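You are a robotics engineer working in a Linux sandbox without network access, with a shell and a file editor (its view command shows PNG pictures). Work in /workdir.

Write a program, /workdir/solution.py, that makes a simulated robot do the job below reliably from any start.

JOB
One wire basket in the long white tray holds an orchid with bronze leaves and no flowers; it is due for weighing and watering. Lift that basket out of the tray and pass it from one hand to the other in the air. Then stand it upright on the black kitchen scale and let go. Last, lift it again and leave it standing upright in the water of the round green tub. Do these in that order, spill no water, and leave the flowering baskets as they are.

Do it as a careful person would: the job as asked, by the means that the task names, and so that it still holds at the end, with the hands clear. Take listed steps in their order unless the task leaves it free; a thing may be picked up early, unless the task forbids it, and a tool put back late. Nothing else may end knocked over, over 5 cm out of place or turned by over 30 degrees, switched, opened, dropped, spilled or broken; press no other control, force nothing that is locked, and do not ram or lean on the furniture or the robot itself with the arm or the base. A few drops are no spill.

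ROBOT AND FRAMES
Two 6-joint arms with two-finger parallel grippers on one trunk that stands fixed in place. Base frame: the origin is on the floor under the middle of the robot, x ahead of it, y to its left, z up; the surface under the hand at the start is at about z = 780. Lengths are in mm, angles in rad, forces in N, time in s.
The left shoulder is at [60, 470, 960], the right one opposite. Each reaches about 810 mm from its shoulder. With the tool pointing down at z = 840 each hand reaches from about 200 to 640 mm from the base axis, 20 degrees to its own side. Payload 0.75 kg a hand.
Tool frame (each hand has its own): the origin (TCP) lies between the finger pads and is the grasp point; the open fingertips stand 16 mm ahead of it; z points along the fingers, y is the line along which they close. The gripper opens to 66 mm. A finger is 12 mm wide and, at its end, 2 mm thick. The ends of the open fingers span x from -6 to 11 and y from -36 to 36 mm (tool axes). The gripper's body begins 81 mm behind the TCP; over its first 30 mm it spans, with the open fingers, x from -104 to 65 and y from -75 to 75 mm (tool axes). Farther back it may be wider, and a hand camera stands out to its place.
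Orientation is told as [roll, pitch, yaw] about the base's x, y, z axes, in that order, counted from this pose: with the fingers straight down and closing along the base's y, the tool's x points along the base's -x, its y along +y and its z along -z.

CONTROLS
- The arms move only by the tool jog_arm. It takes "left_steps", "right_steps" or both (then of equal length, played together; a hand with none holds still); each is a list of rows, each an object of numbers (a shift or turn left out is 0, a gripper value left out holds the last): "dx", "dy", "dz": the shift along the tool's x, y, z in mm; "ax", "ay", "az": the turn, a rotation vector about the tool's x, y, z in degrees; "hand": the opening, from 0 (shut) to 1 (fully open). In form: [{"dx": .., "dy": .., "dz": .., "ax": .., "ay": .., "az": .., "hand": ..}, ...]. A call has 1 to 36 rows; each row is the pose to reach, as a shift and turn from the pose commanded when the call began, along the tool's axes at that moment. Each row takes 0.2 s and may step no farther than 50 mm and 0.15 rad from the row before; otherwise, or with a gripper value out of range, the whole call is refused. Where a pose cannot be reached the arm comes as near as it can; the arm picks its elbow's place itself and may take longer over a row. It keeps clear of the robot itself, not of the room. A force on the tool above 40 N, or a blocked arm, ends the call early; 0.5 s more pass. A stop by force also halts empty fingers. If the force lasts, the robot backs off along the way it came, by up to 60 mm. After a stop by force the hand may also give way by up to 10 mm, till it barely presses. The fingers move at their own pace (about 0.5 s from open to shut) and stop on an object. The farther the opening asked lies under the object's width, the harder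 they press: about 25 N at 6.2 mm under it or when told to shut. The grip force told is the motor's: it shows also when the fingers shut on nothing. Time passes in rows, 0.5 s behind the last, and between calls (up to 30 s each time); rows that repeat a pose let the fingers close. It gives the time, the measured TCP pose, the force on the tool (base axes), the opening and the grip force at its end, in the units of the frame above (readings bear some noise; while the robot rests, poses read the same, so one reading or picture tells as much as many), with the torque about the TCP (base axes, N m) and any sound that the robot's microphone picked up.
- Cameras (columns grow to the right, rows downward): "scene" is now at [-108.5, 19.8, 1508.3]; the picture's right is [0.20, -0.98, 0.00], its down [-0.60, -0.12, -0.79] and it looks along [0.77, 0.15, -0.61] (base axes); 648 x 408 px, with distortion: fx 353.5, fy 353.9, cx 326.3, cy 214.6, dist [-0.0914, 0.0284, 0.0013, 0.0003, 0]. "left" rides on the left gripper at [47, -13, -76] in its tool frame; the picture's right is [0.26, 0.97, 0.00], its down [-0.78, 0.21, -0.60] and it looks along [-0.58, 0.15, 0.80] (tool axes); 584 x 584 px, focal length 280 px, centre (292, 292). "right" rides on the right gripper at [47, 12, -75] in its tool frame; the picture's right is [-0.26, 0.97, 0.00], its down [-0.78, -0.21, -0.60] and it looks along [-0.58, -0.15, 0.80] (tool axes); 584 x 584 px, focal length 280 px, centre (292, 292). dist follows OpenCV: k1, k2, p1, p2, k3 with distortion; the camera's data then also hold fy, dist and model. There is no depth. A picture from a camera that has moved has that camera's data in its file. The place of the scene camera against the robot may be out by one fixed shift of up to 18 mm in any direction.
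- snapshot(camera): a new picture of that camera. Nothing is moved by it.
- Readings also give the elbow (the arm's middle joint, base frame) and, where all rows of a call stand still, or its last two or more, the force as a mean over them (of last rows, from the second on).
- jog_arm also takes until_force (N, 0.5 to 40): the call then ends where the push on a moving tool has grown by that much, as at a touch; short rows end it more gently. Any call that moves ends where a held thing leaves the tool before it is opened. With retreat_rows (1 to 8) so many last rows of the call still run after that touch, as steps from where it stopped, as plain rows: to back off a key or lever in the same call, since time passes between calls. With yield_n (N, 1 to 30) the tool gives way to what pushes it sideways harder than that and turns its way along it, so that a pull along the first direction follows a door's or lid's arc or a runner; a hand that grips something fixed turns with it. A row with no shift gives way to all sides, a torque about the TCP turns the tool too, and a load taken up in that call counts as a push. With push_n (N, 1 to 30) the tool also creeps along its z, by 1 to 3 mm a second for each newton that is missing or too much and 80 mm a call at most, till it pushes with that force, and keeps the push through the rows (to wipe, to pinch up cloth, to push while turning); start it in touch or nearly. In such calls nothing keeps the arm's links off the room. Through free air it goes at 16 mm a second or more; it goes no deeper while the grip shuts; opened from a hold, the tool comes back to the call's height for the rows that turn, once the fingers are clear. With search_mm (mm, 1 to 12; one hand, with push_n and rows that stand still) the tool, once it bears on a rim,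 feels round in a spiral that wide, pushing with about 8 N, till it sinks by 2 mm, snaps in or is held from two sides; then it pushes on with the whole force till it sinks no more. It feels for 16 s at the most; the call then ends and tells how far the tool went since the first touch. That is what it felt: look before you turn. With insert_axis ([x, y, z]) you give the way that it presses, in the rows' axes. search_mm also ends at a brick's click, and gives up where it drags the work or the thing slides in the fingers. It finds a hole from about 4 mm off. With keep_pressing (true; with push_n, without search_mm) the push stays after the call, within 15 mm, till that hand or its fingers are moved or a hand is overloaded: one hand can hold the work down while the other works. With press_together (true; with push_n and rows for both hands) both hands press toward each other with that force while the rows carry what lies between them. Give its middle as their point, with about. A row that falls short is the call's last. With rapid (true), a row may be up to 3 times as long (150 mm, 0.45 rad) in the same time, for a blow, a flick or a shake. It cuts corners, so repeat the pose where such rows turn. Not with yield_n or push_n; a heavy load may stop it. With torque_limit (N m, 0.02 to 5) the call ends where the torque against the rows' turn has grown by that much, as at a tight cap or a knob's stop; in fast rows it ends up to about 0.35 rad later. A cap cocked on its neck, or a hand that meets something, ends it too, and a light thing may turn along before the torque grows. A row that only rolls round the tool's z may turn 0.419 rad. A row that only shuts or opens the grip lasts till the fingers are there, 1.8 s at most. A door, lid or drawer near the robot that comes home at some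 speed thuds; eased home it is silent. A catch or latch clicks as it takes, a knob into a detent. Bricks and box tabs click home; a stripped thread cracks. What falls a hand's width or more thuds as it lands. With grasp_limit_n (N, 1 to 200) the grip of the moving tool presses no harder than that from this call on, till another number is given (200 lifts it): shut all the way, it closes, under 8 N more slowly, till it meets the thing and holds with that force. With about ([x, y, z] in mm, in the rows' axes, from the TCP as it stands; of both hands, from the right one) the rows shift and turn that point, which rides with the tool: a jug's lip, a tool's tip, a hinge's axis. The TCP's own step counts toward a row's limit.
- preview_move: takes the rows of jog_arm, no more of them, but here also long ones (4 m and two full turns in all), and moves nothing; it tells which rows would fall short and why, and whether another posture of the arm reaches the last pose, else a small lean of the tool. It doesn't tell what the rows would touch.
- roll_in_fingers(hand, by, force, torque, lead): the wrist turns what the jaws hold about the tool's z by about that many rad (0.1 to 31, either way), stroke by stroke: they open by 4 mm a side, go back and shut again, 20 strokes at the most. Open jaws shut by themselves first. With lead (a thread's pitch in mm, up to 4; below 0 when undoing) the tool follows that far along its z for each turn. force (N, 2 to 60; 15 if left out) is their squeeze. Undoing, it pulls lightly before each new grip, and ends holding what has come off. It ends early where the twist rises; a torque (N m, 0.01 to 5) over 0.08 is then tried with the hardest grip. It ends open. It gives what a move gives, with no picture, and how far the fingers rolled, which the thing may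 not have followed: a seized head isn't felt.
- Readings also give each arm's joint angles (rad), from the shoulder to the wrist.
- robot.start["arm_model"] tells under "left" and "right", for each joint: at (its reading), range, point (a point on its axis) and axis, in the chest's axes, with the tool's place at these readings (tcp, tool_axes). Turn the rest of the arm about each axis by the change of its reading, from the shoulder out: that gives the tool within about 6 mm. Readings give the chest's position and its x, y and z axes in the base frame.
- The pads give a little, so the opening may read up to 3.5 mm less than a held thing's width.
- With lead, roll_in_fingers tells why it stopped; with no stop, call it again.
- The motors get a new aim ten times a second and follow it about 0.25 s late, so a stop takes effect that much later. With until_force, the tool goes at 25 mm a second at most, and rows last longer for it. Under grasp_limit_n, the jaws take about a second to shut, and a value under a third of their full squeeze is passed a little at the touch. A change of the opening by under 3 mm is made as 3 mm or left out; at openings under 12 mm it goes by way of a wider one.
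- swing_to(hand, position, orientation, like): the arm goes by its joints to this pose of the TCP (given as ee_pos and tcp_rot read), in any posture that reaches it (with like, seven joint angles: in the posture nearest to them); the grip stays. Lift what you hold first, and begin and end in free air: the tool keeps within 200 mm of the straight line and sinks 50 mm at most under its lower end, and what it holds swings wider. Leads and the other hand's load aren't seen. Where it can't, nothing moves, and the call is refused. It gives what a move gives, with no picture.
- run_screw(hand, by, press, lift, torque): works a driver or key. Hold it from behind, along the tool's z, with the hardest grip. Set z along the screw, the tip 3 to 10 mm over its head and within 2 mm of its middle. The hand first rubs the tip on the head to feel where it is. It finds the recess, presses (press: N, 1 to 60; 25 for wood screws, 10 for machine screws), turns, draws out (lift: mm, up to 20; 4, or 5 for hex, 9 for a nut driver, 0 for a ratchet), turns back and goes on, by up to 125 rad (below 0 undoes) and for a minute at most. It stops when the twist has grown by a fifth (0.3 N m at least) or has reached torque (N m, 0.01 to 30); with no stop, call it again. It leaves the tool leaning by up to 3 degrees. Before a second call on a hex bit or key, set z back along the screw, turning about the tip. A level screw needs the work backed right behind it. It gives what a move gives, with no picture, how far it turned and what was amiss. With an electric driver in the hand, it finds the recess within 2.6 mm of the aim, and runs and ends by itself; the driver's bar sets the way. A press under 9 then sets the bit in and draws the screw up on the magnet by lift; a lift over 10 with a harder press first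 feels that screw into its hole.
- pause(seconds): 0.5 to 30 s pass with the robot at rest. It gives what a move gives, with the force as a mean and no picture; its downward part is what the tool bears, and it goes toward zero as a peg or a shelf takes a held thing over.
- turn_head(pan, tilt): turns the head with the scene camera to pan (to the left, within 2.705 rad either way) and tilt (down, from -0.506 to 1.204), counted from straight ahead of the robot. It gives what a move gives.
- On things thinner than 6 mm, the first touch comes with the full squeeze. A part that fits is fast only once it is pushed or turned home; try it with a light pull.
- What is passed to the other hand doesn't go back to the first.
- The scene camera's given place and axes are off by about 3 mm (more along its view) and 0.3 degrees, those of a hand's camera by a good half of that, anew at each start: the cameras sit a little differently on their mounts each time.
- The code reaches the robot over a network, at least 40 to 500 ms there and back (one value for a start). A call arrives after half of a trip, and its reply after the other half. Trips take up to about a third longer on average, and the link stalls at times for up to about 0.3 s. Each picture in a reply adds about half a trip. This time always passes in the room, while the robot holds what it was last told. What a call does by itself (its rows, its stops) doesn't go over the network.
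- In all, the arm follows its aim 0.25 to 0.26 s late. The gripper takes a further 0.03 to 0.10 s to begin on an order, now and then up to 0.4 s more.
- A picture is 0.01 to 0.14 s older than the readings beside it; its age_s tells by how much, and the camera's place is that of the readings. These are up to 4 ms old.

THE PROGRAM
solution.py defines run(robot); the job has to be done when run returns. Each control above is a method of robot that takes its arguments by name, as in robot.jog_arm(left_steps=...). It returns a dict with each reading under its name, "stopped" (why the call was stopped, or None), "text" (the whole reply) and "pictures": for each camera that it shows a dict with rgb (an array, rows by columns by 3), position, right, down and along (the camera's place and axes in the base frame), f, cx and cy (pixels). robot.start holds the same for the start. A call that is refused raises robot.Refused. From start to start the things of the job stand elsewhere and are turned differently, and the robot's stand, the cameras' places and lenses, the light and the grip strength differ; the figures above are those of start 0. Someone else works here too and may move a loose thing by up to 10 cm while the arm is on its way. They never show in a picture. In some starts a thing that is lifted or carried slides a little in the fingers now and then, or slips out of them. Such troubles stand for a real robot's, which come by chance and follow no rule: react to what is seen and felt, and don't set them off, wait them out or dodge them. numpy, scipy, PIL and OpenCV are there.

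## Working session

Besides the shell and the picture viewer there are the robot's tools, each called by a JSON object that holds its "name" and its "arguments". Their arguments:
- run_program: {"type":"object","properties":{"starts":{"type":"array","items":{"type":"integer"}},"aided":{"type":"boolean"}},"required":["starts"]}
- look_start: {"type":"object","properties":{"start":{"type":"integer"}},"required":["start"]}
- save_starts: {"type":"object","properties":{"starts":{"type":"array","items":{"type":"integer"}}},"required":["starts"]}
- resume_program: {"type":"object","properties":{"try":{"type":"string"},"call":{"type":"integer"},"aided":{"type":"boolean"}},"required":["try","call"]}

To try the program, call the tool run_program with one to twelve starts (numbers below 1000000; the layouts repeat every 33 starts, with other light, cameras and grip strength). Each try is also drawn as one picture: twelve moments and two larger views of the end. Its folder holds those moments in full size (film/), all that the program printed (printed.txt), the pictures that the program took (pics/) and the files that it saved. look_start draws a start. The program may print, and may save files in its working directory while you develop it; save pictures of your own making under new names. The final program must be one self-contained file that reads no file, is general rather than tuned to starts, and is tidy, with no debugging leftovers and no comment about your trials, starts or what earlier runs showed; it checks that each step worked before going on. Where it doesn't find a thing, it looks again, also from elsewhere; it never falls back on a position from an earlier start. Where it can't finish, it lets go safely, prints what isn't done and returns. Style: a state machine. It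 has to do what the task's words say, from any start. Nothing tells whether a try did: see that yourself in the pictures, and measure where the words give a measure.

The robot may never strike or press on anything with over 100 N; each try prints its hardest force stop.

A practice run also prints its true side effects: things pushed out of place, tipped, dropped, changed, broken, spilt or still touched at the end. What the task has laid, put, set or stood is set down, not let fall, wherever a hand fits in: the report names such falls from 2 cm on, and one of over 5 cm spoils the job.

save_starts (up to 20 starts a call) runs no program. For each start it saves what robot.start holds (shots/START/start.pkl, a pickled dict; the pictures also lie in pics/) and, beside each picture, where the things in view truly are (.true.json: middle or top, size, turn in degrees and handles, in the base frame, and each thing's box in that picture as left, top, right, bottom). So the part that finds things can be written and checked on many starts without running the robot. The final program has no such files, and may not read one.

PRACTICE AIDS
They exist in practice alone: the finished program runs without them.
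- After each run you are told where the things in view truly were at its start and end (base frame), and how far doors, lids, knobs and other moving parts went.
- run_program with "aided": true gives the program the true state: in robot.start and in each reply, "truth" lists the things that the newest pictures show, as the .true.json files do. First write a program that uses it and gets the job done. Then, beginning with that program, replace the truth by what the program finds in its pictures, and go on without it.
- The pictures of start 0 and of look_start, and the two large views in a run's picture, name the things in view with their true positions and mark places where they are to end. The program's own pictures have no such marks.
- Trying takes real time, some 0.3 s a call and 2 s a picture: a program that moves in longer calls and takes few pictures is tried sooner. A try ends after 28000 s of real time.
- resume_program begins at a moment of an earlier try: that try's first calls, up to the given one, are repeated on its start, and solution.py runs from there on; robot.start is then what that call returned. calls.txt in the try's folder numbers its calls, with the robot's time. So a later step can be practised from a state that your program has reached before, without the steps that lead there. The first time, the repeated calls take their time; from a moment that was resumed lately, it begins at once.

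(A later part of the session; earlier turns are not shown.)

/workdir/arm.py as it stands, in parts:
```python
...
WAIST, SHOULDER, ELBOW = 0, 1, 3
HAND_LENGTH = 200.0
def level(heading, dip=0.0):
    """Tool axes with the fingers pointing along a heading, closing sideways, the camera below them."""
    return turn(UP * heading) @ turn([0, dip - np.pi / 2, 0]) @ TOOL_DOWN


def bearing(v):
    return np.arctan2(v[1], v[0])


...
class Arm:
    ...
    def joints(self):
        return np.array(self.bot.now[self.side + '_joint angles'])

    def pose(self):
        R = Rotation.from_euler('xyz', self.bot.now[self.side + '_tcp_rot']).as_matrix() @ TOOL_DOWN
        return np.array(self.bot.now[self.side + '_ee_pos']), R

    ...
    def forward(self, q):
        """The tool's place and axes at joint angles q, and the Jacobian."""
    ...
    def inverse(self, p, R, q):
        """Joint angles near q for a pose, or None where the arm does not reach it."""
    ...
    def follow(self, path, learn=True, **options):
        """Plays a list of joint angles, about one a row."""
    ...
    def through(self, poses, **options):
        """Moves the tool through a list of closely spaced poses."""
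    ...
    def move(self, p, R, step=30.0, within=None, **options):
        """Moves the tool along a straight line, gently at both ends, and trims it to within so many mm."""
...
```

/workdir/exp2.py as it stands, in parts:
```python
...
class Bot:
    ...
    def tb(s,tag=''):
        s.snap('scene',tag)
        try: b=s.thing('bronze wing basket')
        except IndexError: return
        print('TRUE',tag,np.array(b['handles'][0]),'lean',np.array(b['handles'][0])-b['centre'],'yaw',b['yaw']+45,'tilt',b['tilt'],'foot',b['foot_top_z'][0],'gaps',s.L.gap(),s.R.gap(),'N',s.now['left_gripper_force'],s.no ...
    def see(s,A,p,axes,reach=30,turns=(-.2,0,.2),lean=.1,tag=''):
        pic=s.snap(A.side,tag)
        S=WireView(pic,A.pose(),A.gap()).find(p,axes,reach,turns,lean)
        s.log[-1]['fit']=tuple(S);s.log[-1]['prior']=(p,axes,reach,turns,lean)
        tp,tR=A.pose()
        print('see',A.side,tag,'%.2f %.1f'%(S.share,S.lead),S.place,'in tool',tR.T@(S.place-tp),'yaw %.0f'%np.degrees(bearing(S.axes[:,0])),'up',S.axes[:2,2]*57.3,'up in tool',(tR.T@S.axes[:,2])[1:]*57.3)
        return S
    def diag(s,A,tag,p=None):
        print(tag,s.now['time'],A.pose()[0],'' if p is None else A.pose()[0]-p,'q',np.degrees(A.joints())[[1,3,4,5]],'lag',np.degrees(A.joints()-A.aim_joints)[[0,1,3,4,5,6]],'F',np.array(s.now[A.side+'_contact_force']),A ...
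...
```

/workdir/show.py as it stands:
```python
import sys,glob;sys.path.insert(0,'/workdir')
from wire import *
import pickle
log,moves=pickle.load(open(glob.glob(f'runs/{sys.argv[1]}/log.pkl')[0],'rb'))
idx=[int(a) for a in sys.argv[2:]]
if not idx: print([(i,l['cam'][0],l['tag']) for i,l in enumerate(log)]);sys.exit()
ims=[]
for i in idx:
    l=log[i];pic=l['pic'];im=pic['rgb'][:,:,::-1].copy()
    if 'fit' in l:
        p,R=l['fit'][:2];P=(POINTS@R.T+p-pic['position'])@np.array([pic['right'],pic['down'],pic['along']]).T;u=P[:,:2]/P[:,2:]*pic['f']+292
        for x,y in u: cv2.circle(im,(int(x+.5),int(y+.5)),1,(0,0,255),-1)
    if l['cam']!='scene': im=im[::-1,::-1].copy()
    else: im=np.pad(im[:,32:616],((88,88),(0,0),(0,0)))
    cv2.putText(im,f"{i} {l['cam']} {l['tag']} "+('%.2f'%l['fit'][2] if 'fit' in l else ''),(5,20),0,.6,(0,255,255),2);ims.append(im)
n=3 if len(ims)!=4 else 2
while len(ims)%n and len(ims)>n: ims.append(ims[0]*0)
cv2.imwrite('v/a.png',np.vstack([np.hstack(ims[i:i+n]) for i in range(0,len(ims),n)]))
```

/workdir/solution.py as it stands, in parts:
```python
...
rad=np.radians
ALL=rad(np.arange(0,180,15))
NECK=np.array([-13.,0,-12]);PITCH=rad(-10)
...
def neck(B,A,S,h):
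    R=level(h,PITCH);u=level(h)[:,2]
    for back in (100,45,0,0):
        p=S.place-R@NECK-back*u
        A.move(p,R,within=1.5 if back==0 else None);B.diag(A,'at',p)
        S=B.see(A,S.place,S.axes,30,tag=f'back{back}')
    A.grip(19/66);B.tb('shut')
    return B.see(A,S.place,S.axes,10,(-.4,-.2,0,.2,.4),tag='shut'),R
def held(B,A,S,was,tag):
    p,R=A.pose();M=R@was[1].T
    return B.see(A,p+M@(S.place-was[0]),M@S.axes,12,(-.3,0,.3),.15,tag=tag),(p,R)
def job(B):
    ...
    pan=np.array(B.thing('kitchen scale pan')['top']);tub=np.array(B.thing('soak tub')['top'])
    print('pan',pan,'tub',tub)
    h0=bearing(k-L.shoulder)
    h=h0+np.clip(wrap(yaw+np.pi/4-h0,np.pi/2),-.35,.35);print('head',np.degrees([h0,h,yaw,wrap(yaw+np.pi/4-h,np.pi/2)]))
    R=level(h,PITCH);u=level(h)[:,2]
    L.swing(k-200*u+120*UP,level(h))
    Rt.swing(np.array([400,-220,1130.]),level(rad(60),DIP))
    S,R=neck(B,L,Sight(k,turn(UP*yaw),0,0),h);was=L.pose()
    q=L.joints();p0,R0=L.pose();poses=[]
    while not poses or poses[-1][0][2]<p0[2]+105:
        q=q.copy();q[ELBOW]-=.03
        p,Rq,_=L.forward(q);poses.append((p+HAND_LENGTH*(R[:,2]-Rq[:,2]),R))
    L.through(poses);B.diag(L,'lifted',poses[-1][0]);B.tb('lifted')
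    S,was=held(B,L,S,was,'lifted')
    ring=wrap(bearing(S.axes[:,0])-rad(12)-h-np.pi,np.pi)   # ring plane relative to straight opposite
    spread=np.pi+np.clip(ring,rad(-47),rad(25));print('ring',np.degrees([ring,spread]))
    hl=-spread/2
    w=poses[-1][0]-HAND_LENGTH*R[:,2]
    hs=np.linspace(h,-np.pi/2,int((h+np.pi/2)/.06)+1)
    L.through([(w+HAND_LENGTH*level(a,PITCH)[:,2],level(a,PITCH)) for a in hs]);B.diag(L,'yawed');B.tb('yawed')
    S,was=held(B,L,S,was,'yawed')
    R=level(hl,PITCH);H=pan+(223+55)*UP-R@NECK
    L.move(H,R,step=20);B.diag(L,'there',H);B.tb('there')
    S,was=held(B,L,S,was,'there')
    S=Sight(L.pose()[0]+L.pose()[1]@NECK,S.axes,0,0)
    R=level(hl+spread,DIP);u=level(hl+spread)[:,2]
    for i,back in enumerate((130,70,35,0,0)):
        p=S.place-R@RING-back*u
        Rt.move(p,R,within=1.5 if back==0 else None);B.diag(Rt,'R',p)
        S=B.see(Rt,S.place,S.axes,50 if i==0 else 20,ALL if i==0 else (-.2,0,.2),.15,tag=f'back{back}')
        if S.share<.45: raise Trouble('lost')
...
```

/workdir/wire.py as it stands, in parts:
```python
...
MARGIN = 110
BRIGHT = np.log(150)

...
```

View /workdir/v/a.png

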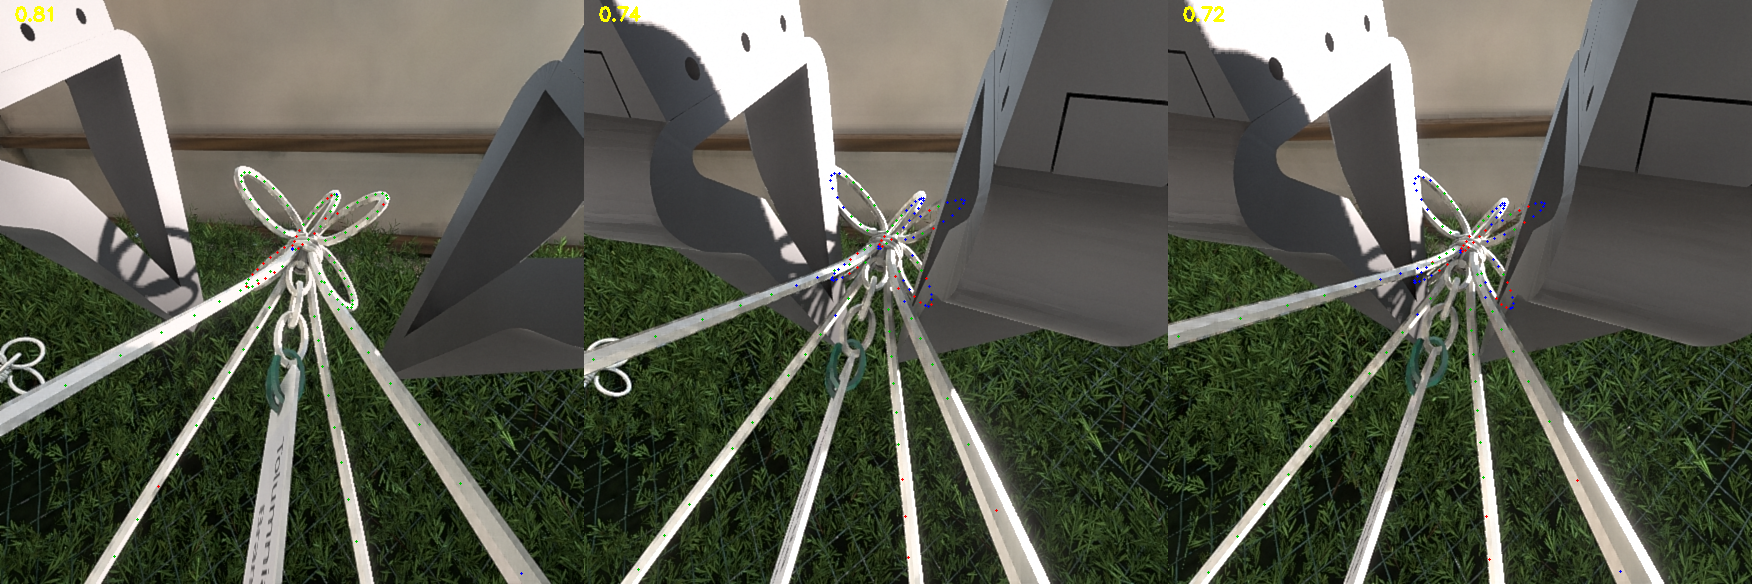

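```bash
cd /workdir && python3 - <<'E'
s=open('exp2.py').read()
s=s.replace("def see(s,A,p,axes,reach=30,turns=(-.2,0,.2),lean=.1,tag=''):","def see(s,A,p,axes,reach=30,turns=.2,lean=.1,tag=''):")
open('exp2.py','w').write(s)
s=open('solution.py').read()
s=s.replace("ALL=rad(np.arange(0,180,15))","ALL=1.5").replace("(-.4,-.2,0,.2,.4)",".4").replace("(-.3,0,.3)",".3").replace("(-.2,0,.2)",".2").replace("19/66","18/66")
a=s.index("    q=L.joints();p0,R0=L.pose();poses=[]");b=s.index("    S,was=held(B,L,S,was,'lifted')")
s=s[:a]+'''    top=L.pose()[0][2]+80
    for i in range(5):
        q=L.joints();poses=[]
        if L.pose()[0][2]>top-6: break
        while not poses or poses[-1][0][2]<top:
            q=q.copy();q[ELBOW]-=.025
            p,Rq,_=L.forward(q);poses.append((p+HAND_LENGTH*(R[:,2]-Rq[:,2]),R))
        try: L.through(poses)
        except Trouble: pass
        B.diag(L,'lifted',poses[-1][0])
    B.tb('lifted')
'''+s[b:]
a=s.index("    w=poses[-1][0]");b=s.index("    S,was=held(B,L,S,was,'yawed')")
s=s[:a]+'''    for goal in (h0-.1,h0-.7,-np.pi/2):
      for i in range(4):
        p,Rn=L.pose();w=p-HAND_LENGTH*Rn[:,2];a0=bearing(Rn[:,2]);path=[L.joints()]
        if a0<goal+.03: break
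        for a in np.linspace(a0,goal,int((a0-goal)/.05)+2)[1:]:
            q=L.inverse(w+HAND_LENGTH*level(a,PITCH)[:,2],level(a,PITCH),path[-1]);q[:4]=path[0][:4];path.append(q)
        try: L.follow(path[1:])
        except Trouble: pass
        B.diag(L,'yawed')
    B.tb('yawed')
'''+s[b:]
s=s.replace("    L.move(H,R,step=20);B.diag(L,'there',H);B.tb('there')","""    for i in range(8):
        p=L.pose()[0];share=min(1,60*(i+1)/np.linalg.norm(H-p));p=p+(H-p)*share
        try: L.move(p,R if share==1 else level(-np.pi/2,PITCH),step=20)
        except Trouble: continue
        B.diag(L,'carry',p)
        if share==1: break
    B.tb('there')""")
open('solution.py','w').write(s)
E
python3 -c "import ast;ast.parse(open('/workdir/solution.py').read())"
```

```text
(no output)
```

{"name": "run_program", "arguments": {"starts": [18], "aided": true}}

```text
start 18: the program crashed; ended at 69 s after 38 calls; force stops 0; side effects: basket bronze is still touched; picture: runs/009_start18/film.png
truly, at the start (base frame, mm): bronze wing basket middle [802.0, 364.0, 914.0], turned -174.0 degrees; kitchen scale pan top [378.0, 70.0, 798.0], turned -90.0 degrees; soak tub top [480.0, -150.0, 784.0], turned -90.0 degrees; kitchen scale tare button middle [274.0, 15.0, 799.0], slid to -0.0 (shut 0.0, open 2.0); kitchen scale middle [360.0, 70.0, 789.0], turned -90.0 degrees; soaking tub middle [480.0, -150.0, 831.0], turned -90.0 degrees; feed meter key middle [530.0, 74.0, 797.0], slid to -0.0 (shut 0.0, open 2.0); feed meter middle [530.0, 135.0, 788.0], turned -90.0 degrees; long orchid leaf middle [657.0, -244.0, 927.0], turned to -0.0 degrees (shut -60.0, open 70.0)
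truly, at the end (base frame, mm): bronze wing basket middle [366.0, 61.0, 987.0], turned 77.0 degrees; soak tub top [480.0, -150.0, 784.0], turned -90.0 degrees; bronze wing label middle [364.0, 71.0, 1002.0], turned to -0.4 degrees (shut -35.0, open 50.0); bronze wing orchid middle [372.0, 69.0, 923.0], turned 76.0 degrees; kitchen scale middle [360.0, 70.0, 789.0], turned -90.0 degrees; kitchen scale tare button middle [274.0, 15.0, 799.0], slid to -0.0 (shut 0.0, open 2.0); feed meter middle [530.0, 135.0, 788.0], turned -90.0 degrees; soaking tub middle [480.0, -150.0, 831.0], turned -90.0 degrees; long orchid leaf middle [747.0, -139.0, 1049.0], turned to -0.0 degrees (shut -60.0, open 70.0); long orchid leaf middle [657.0, -244.0, 927.0], turned to -0.0 degrees (shut -60.0, open 70.0)
truly, parts that move: kitchen scale tare button slides from 0 (shut) to 2 (open) mm: -0 at the start, -0 to -0 on the way, -0 at the end; feed meter key slides from 0 (shut) to 2 (open) mm: -0 at the start, -0 to -0 on the way, -0 at the end; long orchid leaf turns from -60 (shut) to 70 (open) degrees: -0 at the start, -0 to -0 on the way, -0 at the end; rose skirt label turns from -35 (shut) to 50 (open) degrees: -0 at the start, -0 to -0 on the way, -0 at the end; long orchid leaf turns from -60 (shut) to 70 (open) degrees: -0 at the start, -0 to -0 on the way, -0 at the end; long orchid leaf turns from -60 (shut) to 70 (open) degrees: 0 at the start, 0 to 0 on the way, 0 at the end; long orchid leaf turns from -60 (shut) to 70 (open) degrees: 0 at the start, 0 to 0 on the way, 0 at the end; long orchid leaf turns from -60 (shut) to 70 (open) degrees: -0 at the start, -0 to -0 on the way, -0 at the end
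 205. ]
yawed 40.0 [ 825.9  307.  1076.4]  q [ 58.7  35.7  -9.7 -14.5] lag [ 0.   3.4  0.7 -0.1  0.6  0.2] F [ 3.  -1.6 -8.5] 18.7
yawed 43.5 [ 765.1  207.9 1076.2]  q [ 58.6  36.  -68.5 -39.7] lag [-0.1  3.3  1.  -0.2  0.3 -0.2] F [14.3 -3.9 -7.8] 18.9
yawed 47.7 [ 634.1  158.1 1081.8]  q [ 58.6  34.8 -79.5 -79.7] lag [-0.1  3.3 -0.2 -0.7  0.4  0.3] F [ 4.6 -1.6 -5.7] 18.7
TRUE yawed [ 624.  158. 1090.] lean [-4. -1. 94.] yaw 135.0 tilt 7 foot 858.0 gaps 18.7 66.0 N 4.9 0.0
see left yawed 0.54 16.0 [ 638.2  161.2 1106.4] in tool [-24.7   4.5   1.1] yaw 140 up [-0.8 -4. ] up in tool [ 0.1 13.7]
carry 51.4 [ 577.   135.8 1072. ] [-1.4 -0.4 -6.2] q [ 43.7  65.1 -76.1 -79.1] lag [-0.1  3.4  0.5 -1.   0.1  0.2] F [25.7 -5.7 -8.5] 18.7
carry 54.6 [ 466.    91.1 1072.7] [ 0.6 -0.8  4.4] q [ 27.6  94.9 -67.7 -75.7] lag [-0.   3.1  0.1 -0.8  0.3  0.3] F [ 17.2  -7.  -10.6] 18.7
carry 57.2 [ 375.2   58.9 1068.4] [0.2 2.6 3.1] q [ 23.9 102.  -70.5 -80.7] lag [-0.3  2.5  0.3 -0.8  0.5  0.1] F [ 15.2  -8.5 -10. ] 18.7
TRUE there [ 365.   61. 1080.] lean [-3.  0. 94.] yaw 122.0 tilt 7 foot 849.0 gaps 18.7 66.0 N 4.8 0.1
see left there 0.53 13.3 [ 380.1   65.2 1087.1] in tool [-19.6   3.7  -3.8] yaw 127 up [-1.2 -4.2] up in tool [ 0.2 14.2]
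R 62.3 [ 402.   -41.  1113.8] [-0.6 -3.2  2.9] q [  20.    80.6 -102.3  -68.6] lag [-0.4  0.1  0.8 -0.4  0.1 -0.2] F [-16.2  -9.9  -4.4] 66.0
see right back130 0.65 5.1 [ 357.5   53.4 1081.6] in tool [  4.2  22.9 106.7] yaw 121 up [-3.4 -1.1] up in tool [  2.8 -15.3]
R 66.5 [ 367.2    2.9 1109. ] [-1.9  1.4 -4.3] q [  20.    81.6 -101.2  -62.2] lag [-0.2  2.5  0.1 -0.3 -0.3 -0.4] F [17.2 12.   1.8] 66.0
see right back70 0.56 23.6 [ 355.3   57.2 1081.1] in tool [12.4 -0.8 60.9] yaw 122 up [-3.3 -1.7] up in tool [  3.8 -15.9]
R 69.0 [ 358.8   40.2 1110.6] [-0.5  0.8 -2.2] q [  23.1   76.5 -101.8  -57.7] lag [-0.1  0.1  1.1 -0.1  0.  -0.6] F [-5.1 -8.   0.6] 66.0
see right back35 0.42 11.0 [ 355.    58.3 1081.7] in tool [23.1 -0.2 25.3] yaw 121 up [-3.  -3.1] up in tool [  3.8 -17.1]
Traceback (most recent call last):
  File "solution.py", line 9, in run
    try: job(B)
         ~~~^^^
  File "solution.py", line 85, in job
    if S.share<.45: raise Trouble('lost')
                    ^^^^^^^^^^^^^^^^^^^^^
arm.Trouble: lost
```

```bash
cd /workdir && python3 show.py 009_start18; python3 show.py 009_start18 9 10 11 12 13 14; sed -n 9,18p runs/009_start18/printed.txt
```

```text
[(0, 'l', 'back100'), (1, 'l', 'back45'), (2, 'l', 'back0'), (3, 'l', 'back0'), (4, 's', 'shut'), (5, 'l', 'shut'), (6, 's', 'lifted'), (7, 'l', 'lifted'), (8, 's', 'yawed'), (9, 'l', 'yawed'), (10, 's', 'there'), (11, 'l', 'there'), (12, 'r', 'back130'), (13, 'r', 'back70'), (14, 'r', 'back35')]
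at 25.3 [809.  380.3 986.5] [-0.2 -1.1 -1.6] q [ 58.4  54.   29.6 -36.5] lag [-0.1  3.1  0.3  0.6  0.1 -0.4] F [ 2.3 -0.9 -6.3] 66.0
see left back0 0.78 32.9 [795.2 380.2 998.9] in tool [-14.6   1.4 -11.4] yaw -127 up [0.3 3.1] up in tool [ 3.  10.5]
TRUE shut [ 794.  365. 1010.] lean [-7. -3. 94.] yaw -129.0 tilt 4 foot 783.0 gaps 19.1 66.0 N 5.4 0.0
see left shut 0.67 18.4 [ 797.9  379.  1005.4] in tool [-17.1   2.1  -7.7] yaw -126 up [ 1.5 -0.2] up in tool [-1.1 11.4]
lifted 34.1 [ 830.   374.1 1060.7] [  0.8   0.3 -15.7] q [ 58.7  37.8  49.2 -23.1] lag [ 0.2  3.4  1.4 -0.  -0.1  0.8] F [ -3.8  -0.3 -11.9] 18.9
lifted 35.5 [ 830.4  374.  1075.6] [0.4 0.4 2.7] q [ 58.8  35.8  49.8 -22.7] lag [ 0.2  3.5  0.8  0.5  0.3 -0.2] F [-4.  -0.9 -7.2] 18.9
TRUE lifted [ 816.  363. 1095.] lean [-4. -5. 94.] yaw -128.0 tilt 5 foot 866.0 gaps 18.9 66.0 N 4.4 0.2
see left lifted 0.73 19.5 [ 818.6  374.6 1088. ] in tool [-14.2   1.9  -9.3] yaw -128 up [ 3.1 -2.2] up in tool [-2.1 12.9]
ring [ 33.8 205. ]
yawed 40.0 [ 825.9  307.  1076.4]  q [ 58.7  35.7  -9.7 -14.5] lag [ 0.   3.4  0.7 -0.1  0.6  0.2] F [ 3.  -1.6 -8.5] 18.7
```

View /workdir/v/a.png

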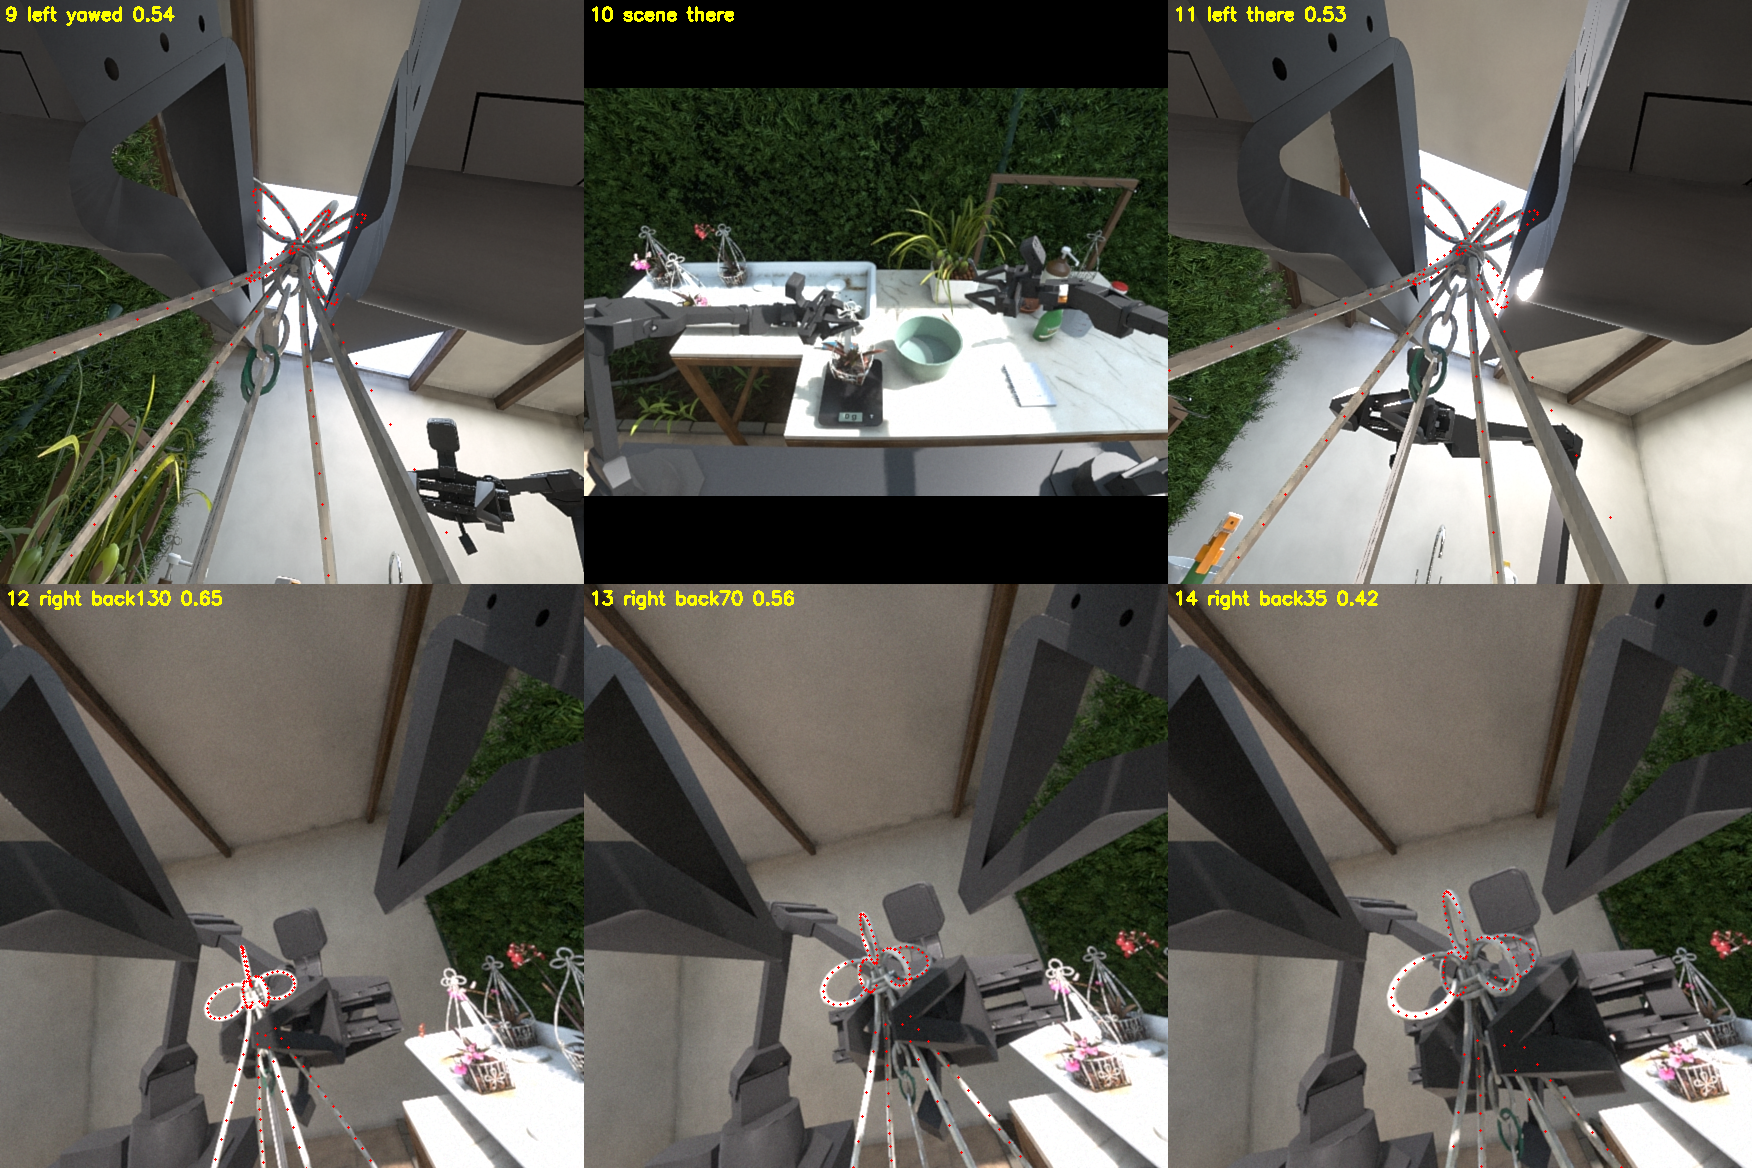

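```bash
cd /workdir && sed -i 's/S.share<.45/S.share<.25/' solution.py && sed -i 's/BRIGHT = np.log(150)/BRIGHT = np.log(120)/' wire.py
```

```text
(no output)
```

{"name": "run_program", "arguments": {"starts": [18], "aided": true}}

```text
start 18: the program ran to its end; ended at 158 s after 105 calls; force stops 0; side effects: none; picture: runs/010_start18/film.png
truly, at the start (base frame, mm): bronze wing basket middle [802.0, 364.0, 914.0], turned -174.0 degrees; kitchen scale pan top [378.0, 70.0, 798.0], turned -90.0 degrees; soak tub top [480.0, -150.0, 784.0], turned -90.0 degrees; kitchen scale tare button middle [274.0, 15.0, 799.0], slid to -0.0 (shut 0.0, open 2.0); kitchen scale middle [360.0, 70.0, 789.0], turned -90.0 degrees; soaking tub middle [480.0, -150.0, 831.0], turned -90.0 degrees; feed meter key middle [530.0, 74.0, 797.0], slid to -0.0 (shut 0.0, open 2.0); feed meter middle [530.0, 135.0, 788.0], turned -90.0 degrees; long orchid leaf middle [657.0, -244.0, 927.0], turned to -0.0 degrees (shut -60.0, open 70.0)
truly, at the end (base frame, mm): bronze wing basket middle [478.0, -165.0, 913.0], turned 41.0 degrees; kitchen scale pan top [378.0, 70.0, 798.0], turned -90.0 degrees; bronze wing label middle [484.0, -157.0, 927.0], turned to -1.4 degrees (shut -35.0, open 50.0); bronze wing orchid middle [481.0, -162.0, 848.0], turned 43.0 degrees; soaking tub middle [480.0, -150.0, 831.0], turned -90.0 degrees; long orchid leaf middle [657.0, -244.0, 927.0], turned to -0.0 degrees (shut -60.0, open 70.0); long orchid leaf middle [689.0, -211.0, 938.0], turned to 0.0 degrees (shut -60.0, open 70.0); long orchid leaf middle [708.0, -230.0, 945.0], turned to 0.0 degrees (shut -60.0, open 70.0); long orchid leaf middle [725.0,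 -196.0, 938.0], turned to 0.0 degrees (shut -60.0, open 70.0); long orchid leaf middle [726.0, -239.0, 943.0], turned to 0.1 degrees (shut -60.0, open 70.0); spiral notebook middle [380.0, -447.0, 787.0], turned -90.0 degrees; kitchen scale tare button middle [274.0, 15.0, 799.0], slid to -0.0 (shut 0.0, open 2.0); long orchid leaf middle [747.0, -139.0, 1049.0], turned to -0.0 degrees (shut -60.0, open 70.0); kitchen scale middle [360.0, 70.0, 789.0], turned -90.0 degrees; long orchid leaf middle [779.0, -150.0, 1000.0], turned to 0.0 degrees (shut -60.0, open 70.0); plant mister trigger middle [564.0, -546.0, 960.0], turned to -0.0 degrees (shut 0.0, open 20.0)
truly, parts that move: kitchen scale tare button slides from 0 (shut) to 2 (open) mm: -0 at the start, -0 to -0 on the way, -0 at the end; feed meter key slides from 0 (shut) to 2 (open) mm: -0 at the start, -0 to -0 on the way, -0 at the end; long orchid leaf turns from -60 (shut) to 70 (open) degrees: -0 at the start, -0 to -0 on the way, -0 at the end; rose skirt label turns from -35 (shut) to 50 (open) degrees: -0 at the start, -0 to -0 on the way, -0 at the end; long orchid leaf turns from -60 (shut) to 70 (open) degrees: -0 at the start, -0 to -0 on the way, -0 at the end; long orchid leaf turns from -60 (shut) to 70 (open) degrees: 0 at the start, 0 to 0 on the way, 0 at the end; long orchid leaf turns from -60 (shut) to 70 (open) degrees: 0 at the start, 0 to 0 on the way, 0 at the end; long orchid leaf turns from -60 (shut) to 70 (open) degrees: -0 at the start, -0 to -0 on the way, -0 at the end
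.3  3.3  1.2  0.4  0.5 -0.4] F [ -0.2   0.7 -15.6] 20.2
TRUE lifted [ 366.   72. 1130.] lean [ 2. 10. 93.] yaw 117.0 tilt 3 foot 904.0 gaps 66.0 20.2 N 0.0 7.5
see right lifted 0.57 16.6 [ 360.4   71.2 1134.3] in tool [-16.5   0.4  -9.2] yaw 123 up [-3.5 -1.9] up in tool [2.7 5.5]
over tub 136.9 [ 490.3 -146.1 1119.6]  q [  6.3 117.4   0.3 -43.7] lag [ 0.1  3.   0.1 -0.   0.5 -0. ] F [14.7 11.9 -7.1] 19.6
TRUE over tub [ 489. -150. 1130.] lean [ 7.  7. 94.] yaw 85.0 tilt 3 foot 904.0 gaps 66.0 19.6 N 0.2 6.2
see right over tub 0.64 18.2 [ 477.4 -151.8 1125.6] in tool [ -8.3   3.2 -12.5] yaw 93 up [-4.   1.2] up in tool [3.7 7.4]
tub 20.0 141.8 [ 490.2 -146.4 1018.2] [-0.1 -0.3 -2.8] q [ 19.7 122.4   0.1 -61.6] lag [-0.   0.3  0.2 -0.3  0.8  0.4] F [1.9 1.5 4.5] 19.6
TRUE  [ 489. -150. 1029.] lean [ 8.  8. 94.] yaw 85.0 tilt 3 foot 803.0 gaps 66.0 19.6 N 0.0 6.1
tub 12.5 143.5 [ 491.2 -147.5 1011. ] [ 0.9 -1.4 -2.5] q [ 21.2 122.5   0.8 -63.5] lag [0.  0.6 0.3 0.1 0.6 0.3] F [-0.6 -2.1  4.1] 19.6
TRUE  [ 490. -152. 1022.] lean [ 8.  6. 94.] yaw 84.0 tilt 3 foot 796.0 gaps 66.0 19.6 N 0.1 6.2
tub 5.0 145.3 [ 490.9 -147.2 1005.3] [ 0.6 -1.1 -0.7] q [ 22.2 122.5   1.  -64.8] lag [0.1 0.4 0.2 0.3 0.6 0.2] F [ 0.6 -0.3  5.3] 19.6
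TRUE  [ 490. -151. 1016.] lean [ 8.  7. 94.] yaw 84.0 tilt 3 foot 790.0 gaps 66.0 19.6 N 0.1 6.2
tub -2.5 147.1 [ 490.8 -147.1  998.8] [ 0.5 -1.   0.3] q [ 23.3 122.6   1.  -66.1] lag [0.1 0.3 0.3 0.3 0.5 0.2] F [-0.3 -0.7  5.2] 19.5
TRUE  [ 490. -151. 1009.] lean [ 8.  7. 93.] yaw 84.0 tilt 3 foot 783.0 gaps 66.0 19.5 N 0.1 6.4
tub -10.0 148.8 [ 490.6 -148.   998.1] [ 0.3 -1.9  7.1] q [ 24.1 122.6   1.  -67.9] lag [ 0.  -0.2  0.3  0.3  0.   0.2] F [-5.5 -4.7 11. ] 19.5
TRUE  [ 490. -152. 1009.] lean [ 8.  7. 94.] yaw 84.0 tilt 2 foot 783.0 gaps 66.0 19.5 N 0.1 5.7
tub -17.5 150.6 [ 491.  -149.3  997.5] [ 0.7 -3.2 14. ] q [ 24.6 122.5   1.2 -69.2] lag [-0.1 -1.   0.2  0.5 -0.1  0.1] F [-5.6 -5.1 12.6] 19.8
TRUE  [ 491. -154. 1008.] lean [ 8.  5. 93.] yaw 84.0 tilt 2 foot 783.0 gaps 66.0 19.8 N 0.0 6.5
see right down 0.65 19.8 [ 483.5 -153.8 1007.8] in tool [-11.9   0.9  -6.4] yaw 85 up [ 0.  -1.5] up in tool [-0.7 11.2]
TRUE let go [ 486. -162. 1007.] lean [ 8.  3. 94.] yaw 86.0 tilt 0 foot 784.0 gaps 66.0 65.7 N 0.0 0.0
TRUE away [ 486. -162. 1007.] lean [ 8.  3. 94.] yaw 86.0 tilt 0 foot 784.0 gaps 66.0 65.7 N 0.0 0.0
see right away 0.86 40.0 [ 478.7 -160.7 1010.6] in tool [ 8.2 -0.7 81.5] yaw 88 up [ 1.1 -2.8] up in tool [-2.5 11.8]
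```

```bash
cd /workdir && cat runs/010_start18/printed.txt | tail -n +27 | cut -c1-175
```

```text
see left there 0.52 14.2 [ 380.    61.3 1088.8] in tool [-23.9   4.5  -2.9] yaw 131 up [-0. -5.] up in tool [ 0.9 15.1]
R 60.0 [ 399.9  -40.7 1110.7] [-1.7  0.7  2.5] q [  19.8   81.5 -102.2  -68.3] lag [ 0.   0.4  0.5 -0.6  0.5  0.4] F [-15.8  -9.2  -3.5] 66.0
see right back130 0.62 1.3 [ 357.3   52.7 1078.6] in tool [  4.3  21.1 105.4] yaw 125 up [-2.2 -3.1] up in tool [  2.5 -17.6]
R 64.2 [ 368.1    1.4 1107.4] [-0.8  0.6 -2.9] q [  19.9   82.1 -101.   -62.2] lag [ 0.1  0.7  0.  -0.6 -0.2 -0.2] F [5.2 3.5 4.3] 66.0
see right back70 0.55 22.9 [ 355.    57.  1078.3] in tool [13.2  0.3 62.7] yaw 125 up [-2.2 -2.9] up in tool [  2.6 -17.2]
R 66.6 [ 358.6   36.8 1113.4] [-0.4 -2.4  3.4] q [  22.3   77.3 -101.6  -57.7] lag [ 0.  -0.1  1.1 -0.4  0.  -0.1] F [-10.9 -11.7  -3.2] 66.0
see right back35 0.43 11.4 [ 354.4   57.6 1078.5] in tool [28.3 -0.3 29.5] yaw 124 up [-2.  -2.7] up in tool [  2.6 -16.8]
R 70.4 [ 351.4   74.9 1109.8] [ 0.6  0.9 -0.4] q [  27.2   70.1 -103.5  -54.6] lag [-0.   2.2  1.2  0.1  0.1 -0.6] F [-2.1 -4.1 -7.4] 66.0
see right back0 0.33 5.6 [ 354.5   59.2 1079.4] in tool [33.5  0.3 -7.6] yaw 121 up [-2.9 -5.6] up in tool [  4.2 -19.6]
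R 72.9 [ 350.5   75.3 1112.6] [-0.3 -0.2  1.4] q [  27.1   69.7 -103.6  -55. ] lag [-0.1  2.   1.1 -0.   0.4 -0.5] F [-1.9 -2.7 -6. ] 66.0
see right back0 0.33 5.4 [ 354.1   58.8 1079.5] in tool [36.3  0.1 -7.7] yaw 121 up [-2.8 -4.3] up in tool [  3.7 -18.3]
TRUE around [ 362.   61. 1080.] lean [-3. -1. 94.] yaw 125.0 tilt 7 foot 849.0 gaps 20.3 66.0 N 7.6 0.1
TRUE both [ 362.   62. 1080.] lean [-3.  1. 94.] yaw 121.0 tilt 6 foot 850.0 gaps 19.6 0.0 N 5.7 23.9
see right both 0.37 6.5 [ 353.9   60.4 1080.4] in tool [39.3 -2.2 -6.4] yaw 120 up [-3.1 -3.9] up in tool [  3.9 -17.7]
TRUE left open [ 359.   61. 1080.] lean [ 4.  1. 94.] yaw 115.0 tilt 3 foot 853.0 gaps 66.0 0.0 N 0.1 23.1
TRUE left away [ 360.   61. 1080.] lean [ 4.  1. 94.] yaw 115.0 tilt 3 foot 853.0 gaps 66.0 0.0 N 0.1 23.2
see right held 0.28 3.2 [ 356.2   48.6 1090.3] in tool [ 32.5  -1.6 -20. ] yaw 116 up [-13.3 -12.2] up in tool [ 15.5 -22.8]
scale 20.0 90.7 [ 347.3   75.9 1060.1] [-1.   0.6 -7.1] q [ 29.5  75.5 -98.7 -54.2] lag [ 0.2  0.8 -0.  -0.9 -0.3  0.2] F [2.6 2.6 3.4] 0.0
TRUE  [ 359.   61. 1023.] lean [ 4.  3. 94.] yaw 115.0 tilt 3 foot 797.0 gaps 66.0 0.0 N 0.1 23.7
scale 12.5 92.4 [ 349.4   76.4 1059.9] [1.1 1.1 0.2] q [ 29.5  76.3 -96.8 -53.5] lag [ 0.2  1.  -0.1 -0.  -0.2  0.3] F [11.8 12.7  5.2] 0.0
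TRUE  [ 361.   61. 1023.] lean [ 5.  2. 94.] yaw 116.0 tilt 2 foot 797.0 gaps 66.0 0.0 N 0.1 23.3
scale 5.0 94.2 [ 349.3   76.5 1059.8] [1.  1.2 7.6] q [ 29.5  76.7 -95.6 -53.4] lag [ 0.2  0.6 -0.4  0.2 -0.3  0.3] F [ 9.7 10.6  8.5] 0.0
TRUE  [ 361.   61. 1023.] lean [ 5.  2. 94.] yaw 116.0 tilt 2 foot 797.0 gaps 66.0 0.0 N 0.1 23.0
see right down 0.31 3.1 [ 364.4   35.2 1034.9] in tool [ 34.7  -5.7 -36.3] yaw 101 up [-19.9 -13.9] up in tool [ 22.3 -21.4]
TRUE let go [ 364.   70. 1021.] lean [ 6.  7. 94.] yaw 116.0 tilt 0 foot 798.0 gaps 66.0 66.0 N 0.0 0.1
TRUE away [ 364.   70. 1021.] lean [ 6.  7. 94.] yaw 116.0 tilt 0 foot 798.0 gaps 66.0 66.0 N 0.1 0.1
see right away 0.57 22.5 [ 355.6   62.7 1022.7] in tool [24.6 -2.2 94.3] yaw 116 up [2.6 0.8] up in tool [ -2.6 -13.9]
head [61.  70.9]
at 106.7 [ 329.3  -19.4 1017.5] [ 1.8 -0.8  5.5] q [ 19.5 124.1 -19.4 -65.7] lag [-0.2  0.  -0.1 -0.5  0.7  0.4] F [2.3 0.4 7. ] 66.0
see right back100 0.76 35.7 [ 355.8   68.8 1025.5] in tool [ 8.8  4.7 91.9] yaw 117 up [ 2.  -1.5] up in tool [-1.9  9.6]
at 109.3 [ 345.3   41.9 1014.6] [-0.4  2.3 -0.1] q [ 27.  110.1 -17.1 -58.3] lag [ 0.2  0.1  0.8  0.1  0.3 -0.3] F [ -8.7 -13.    4.2] 66.0
see right back45 0.80 37.7 [ 357.2   69.1 1024.5] in tool [-4.7 -2.2 30.9] yaw 117 up [ 1.9 -2.1] up in tool [-1.8  8.3]
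at 114.8 [ 362.1   81.5 1013.1] [ 0.3 -0.9 -0.6] q [ 32.8  99.1 -17.3 -53.1] lag [ 0.1  2.5  0.2 -0.4  0.1  0.3] F [ 8.9 15.1 -9.3] 66.0
see right back0 0.65 24.9 [ 358.3   68.9 1023.8] in tool [-12.8  -0.6 -11.1] yaw 117 up [ 1.5 -2.7] up in tool [-2.5  7.7]
at 122.8 [ 362.4   81.7 1013.7] [-0.5 -0.5  0.6] q [ 33.   98.8 -17.6 -53.4] lag [ 0.2  2.7 -0.1 -0.  -0.  -0.1] F [ 8.7 15.1 -9.5] 66.0
see right back0 0.66 25.4 [ 358.1   69.  1023.8] in tool [-12.3   0.  -11.5] yaw 117 up [ 1.6 -2.6] up in tool [-2.1  8. ]
TRUE shut [ 365.   70. 1022.] lean [ 2.  8. 93.] yaw 117.0 tilt 2 foot 797.0 gaps 66.0 20.2 N 0.1 7.6
see right shut 0.54 15.5 [ 360.4   70.5 1028.5] in tool [-17.8   0.4  -8.3] yaw 123 up [-3.3 -3.8] up in tool [2.6 4.8]
lifted 130.2 [ 364.6   81.9 1119.4]  q [ 21.5  93.6 -23.9 -36.1] lag [ 0.3  3.3  1.2  0.4  0.5 -0.4] F [ -0.2   0.7 -15.6] 20.2
TRUE lifted [ 366.   72. 1130.] lean [ 2. 10. 93.] yaw 117.0 tilt 3 foot 904.0 gaps 66.0 20.2 N 0.0 7.5
see right lifted 0.57 16.6 [ 360.4   71.2 1134.3] in tool [-16.5   0.4  -9.2] yaw 123 up [-3.5 -1.9] up in tool [2.7 5.5]
over tub 136.9 [ 490.3 -146.1 1119.6]  q [  6.3 117.4   0.3 -43.7] lag [ 0.1  3.   0.1 -0.   0.5 -0. ] F [14.7 11.9 -7.1] 19.6
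TRUE over tub [ 489. -150. 1130.] lean [ 7.  7. 94.] yaw 85.0 tilt 3 foot 904.0 gaps 66.0 19.6 N 0.2 6.2
see right over tub 0.64 18.2 [ 477.4 -151.8 1125.6] in tool [ -8.3   3.2 -12.5] yaw 93 up [-4.   1.2] up in tool [3.7 7.4]
tub 20.0 141.8 [ 490.2 -146.4 1018.2] [-0.1 -0.3 -2.8] q [ 19.7 122.4   0.1 -61.6] lag [-0.   0.3  0.2 -0.3  0.8  0.4] F [1.9 1.5 4.5] 19.6
TRUE  [ 489. -150. 1029.] lean [ 8.  8. 94.] yaw 85.0 tilt 3 foot 803.0 gaps 66.0 19.6 N 0.0 6.1
tub 12.5 143.5 [ 491.2 -147.5 1011. ] [ 0.9 -1.4 -2.5] q [ 21.2 122.5   0.8 -63.5] lag [0.  0.6 0.3 0.1 0.6 0.3] F [-0.6 -2.1  4.1] 19.6
TRUE  [ 490. -152. 1022.] lean [ 8.  6. 94.] yaw 84.0 tilt 3 foot 796.0 gaps 66.0 19.6 N 0.1 6.2
tub 5.0 145.3 [ 490.9 -147.2 1005.3] [ 0.6 -1.1 -0.7] q [ 22.2 122.5   1.  -64.8] lag [0.1 0.4 0.2 0.3 0.6 0.2] F [ 0.6 -0.3  5.3] 19.6
TRUE  [ 490. -151. 1016.] lean [ 8.  7. 94.] yaw 84.0 tilt 3 foot 790.0 gaps 66.0 19.6 N 0.1 6.2
tub -2.5 147.1 [ 490.8 -147.1  998.8] [ 0.5 -1.   0.3] q [ 23.3 122.6   1.  -66.1] lag [0.1 0.3 0.3 0.3 0.5 0.2] F [-0.3 -0.7  5.2] 19.5
TRUE  [ 490. -151. 1009.] lean [ 8.  7. 93.] yaw 84.0 tilt 3 foot 783.0 gaps 66.0 19.5 N 0.1 6.4
tub -10.0 148.8 [ 490.6 -148.   998.1] [ 0.3 -1.9  7.1] q [ 24.1 122.6   1.  -67.9] lag [ 0.  -0.2  0.3  0.3  0.   0.2] F [-5.5 -4.7 11. ] 19.5
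TRUE  [ 490. -152. 1009.] lean [ 8.  7. 94.] yaw 84.0 tilt 2 foot 783.0 gaps 66.0 19.5 N 0.1 5.7
tub -17.5 150.6 [ 491.  -149.3  997.5] [ 0.7 -3.2 14. ] q [ 24.6 122.5   1.2 -69.2] lag [-0.1 -1.   0.2  0.5 -0.1  0.1] F [-5.6 -5.1 12.6] 19.8
TRUE  [ 491. -154. 1008.] lean [ 8.  5. 93.] yaw 84.0 tilt 2 foot 783.0 gaps 66.0 19.8 N 0.0 6.5
see right down 0.65 19.8 [ 483.5 -153.8 1007.8] in tool [-11.9   0.9  -6.4] yaw 85 up [ 0.  -1.5] up in tool [-0.7 11.2]
TRUE let go [ 486. -162. 1007.] lean [ 8.  3. 94.] yaw 86.0 tilt 0 foot 784.0 gaps 66.0 65.7 N 0.0 0.0
TRUE away [ 486. -162. 1007.] lean [ 8.  3. 94.] yaw 86.0 tilt 0 foot 784.0 gaps 66.0 65.7 N 0.0 0.0
see right away 0.86 40.0 [ 478.7 -160.7 1010.6] in tool [ 8.2 -0.7 81.5] yaw 88 up [ 1.1 -2.8] up in tool [-2.5 11.8]
```

```bash
cd /workdir && python3 show.py 010_start18; python3 show.py 010_start18 16 19 22 26 29 41
```

```text
[(0, 'l', 'back100'), (1, 'l', 'back45'), (2, 'l', 'back0'), (3, 'l', 'back0'), (4, 's', 'shut'), (5, 'l', 'shut'), (6, 's', 'lifted'), (7, 'l', 'lifted'), (8, 's', 'yawed'), (9, 'l', 'yawed'), (10, 's', 'there'), (11, 'l', 'there'), (12, 'r', 'back130'), (13, 'r', 'back70'), (14, 'r', 'back35'), (15, 'r', 'back0'), (16, 'r', 'back0'), (17, 's', 'around'), (18, 's', 'both'), (19, 'r', 'both'), (20, 's', 'left open'), (21, 's', 'left away'), (22, 'r', 'held'), (23, 's', ''), (24, 's', ''), (25, 's', ''), (26, 'r', 'down'), (27, 's', 'let go'), (28, 's', 'away'), (29, 'r', 'away'), (30, 'r', 'back100'), (31, 'r', 'back45'), (32, 'r', 'back0'), (33, 'r', 'back0'), (34, 's', 'shut'), (35, 'r', 'shut'), (36, 's', 'lifted'), (37, 'r', 'lifted'), (38, 's', 'over tub'), (39, 'r', 'over tub'), (40, 's', ''), (41, 's', ''), (42, 's', ''), (43, 's', ''), (44, 's', ''), (45, 's', ''), (46, 'r', 'down'),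 (47, 's', 'let go'), (48, 's', 'away'), (49, 'r', 'away')]
```

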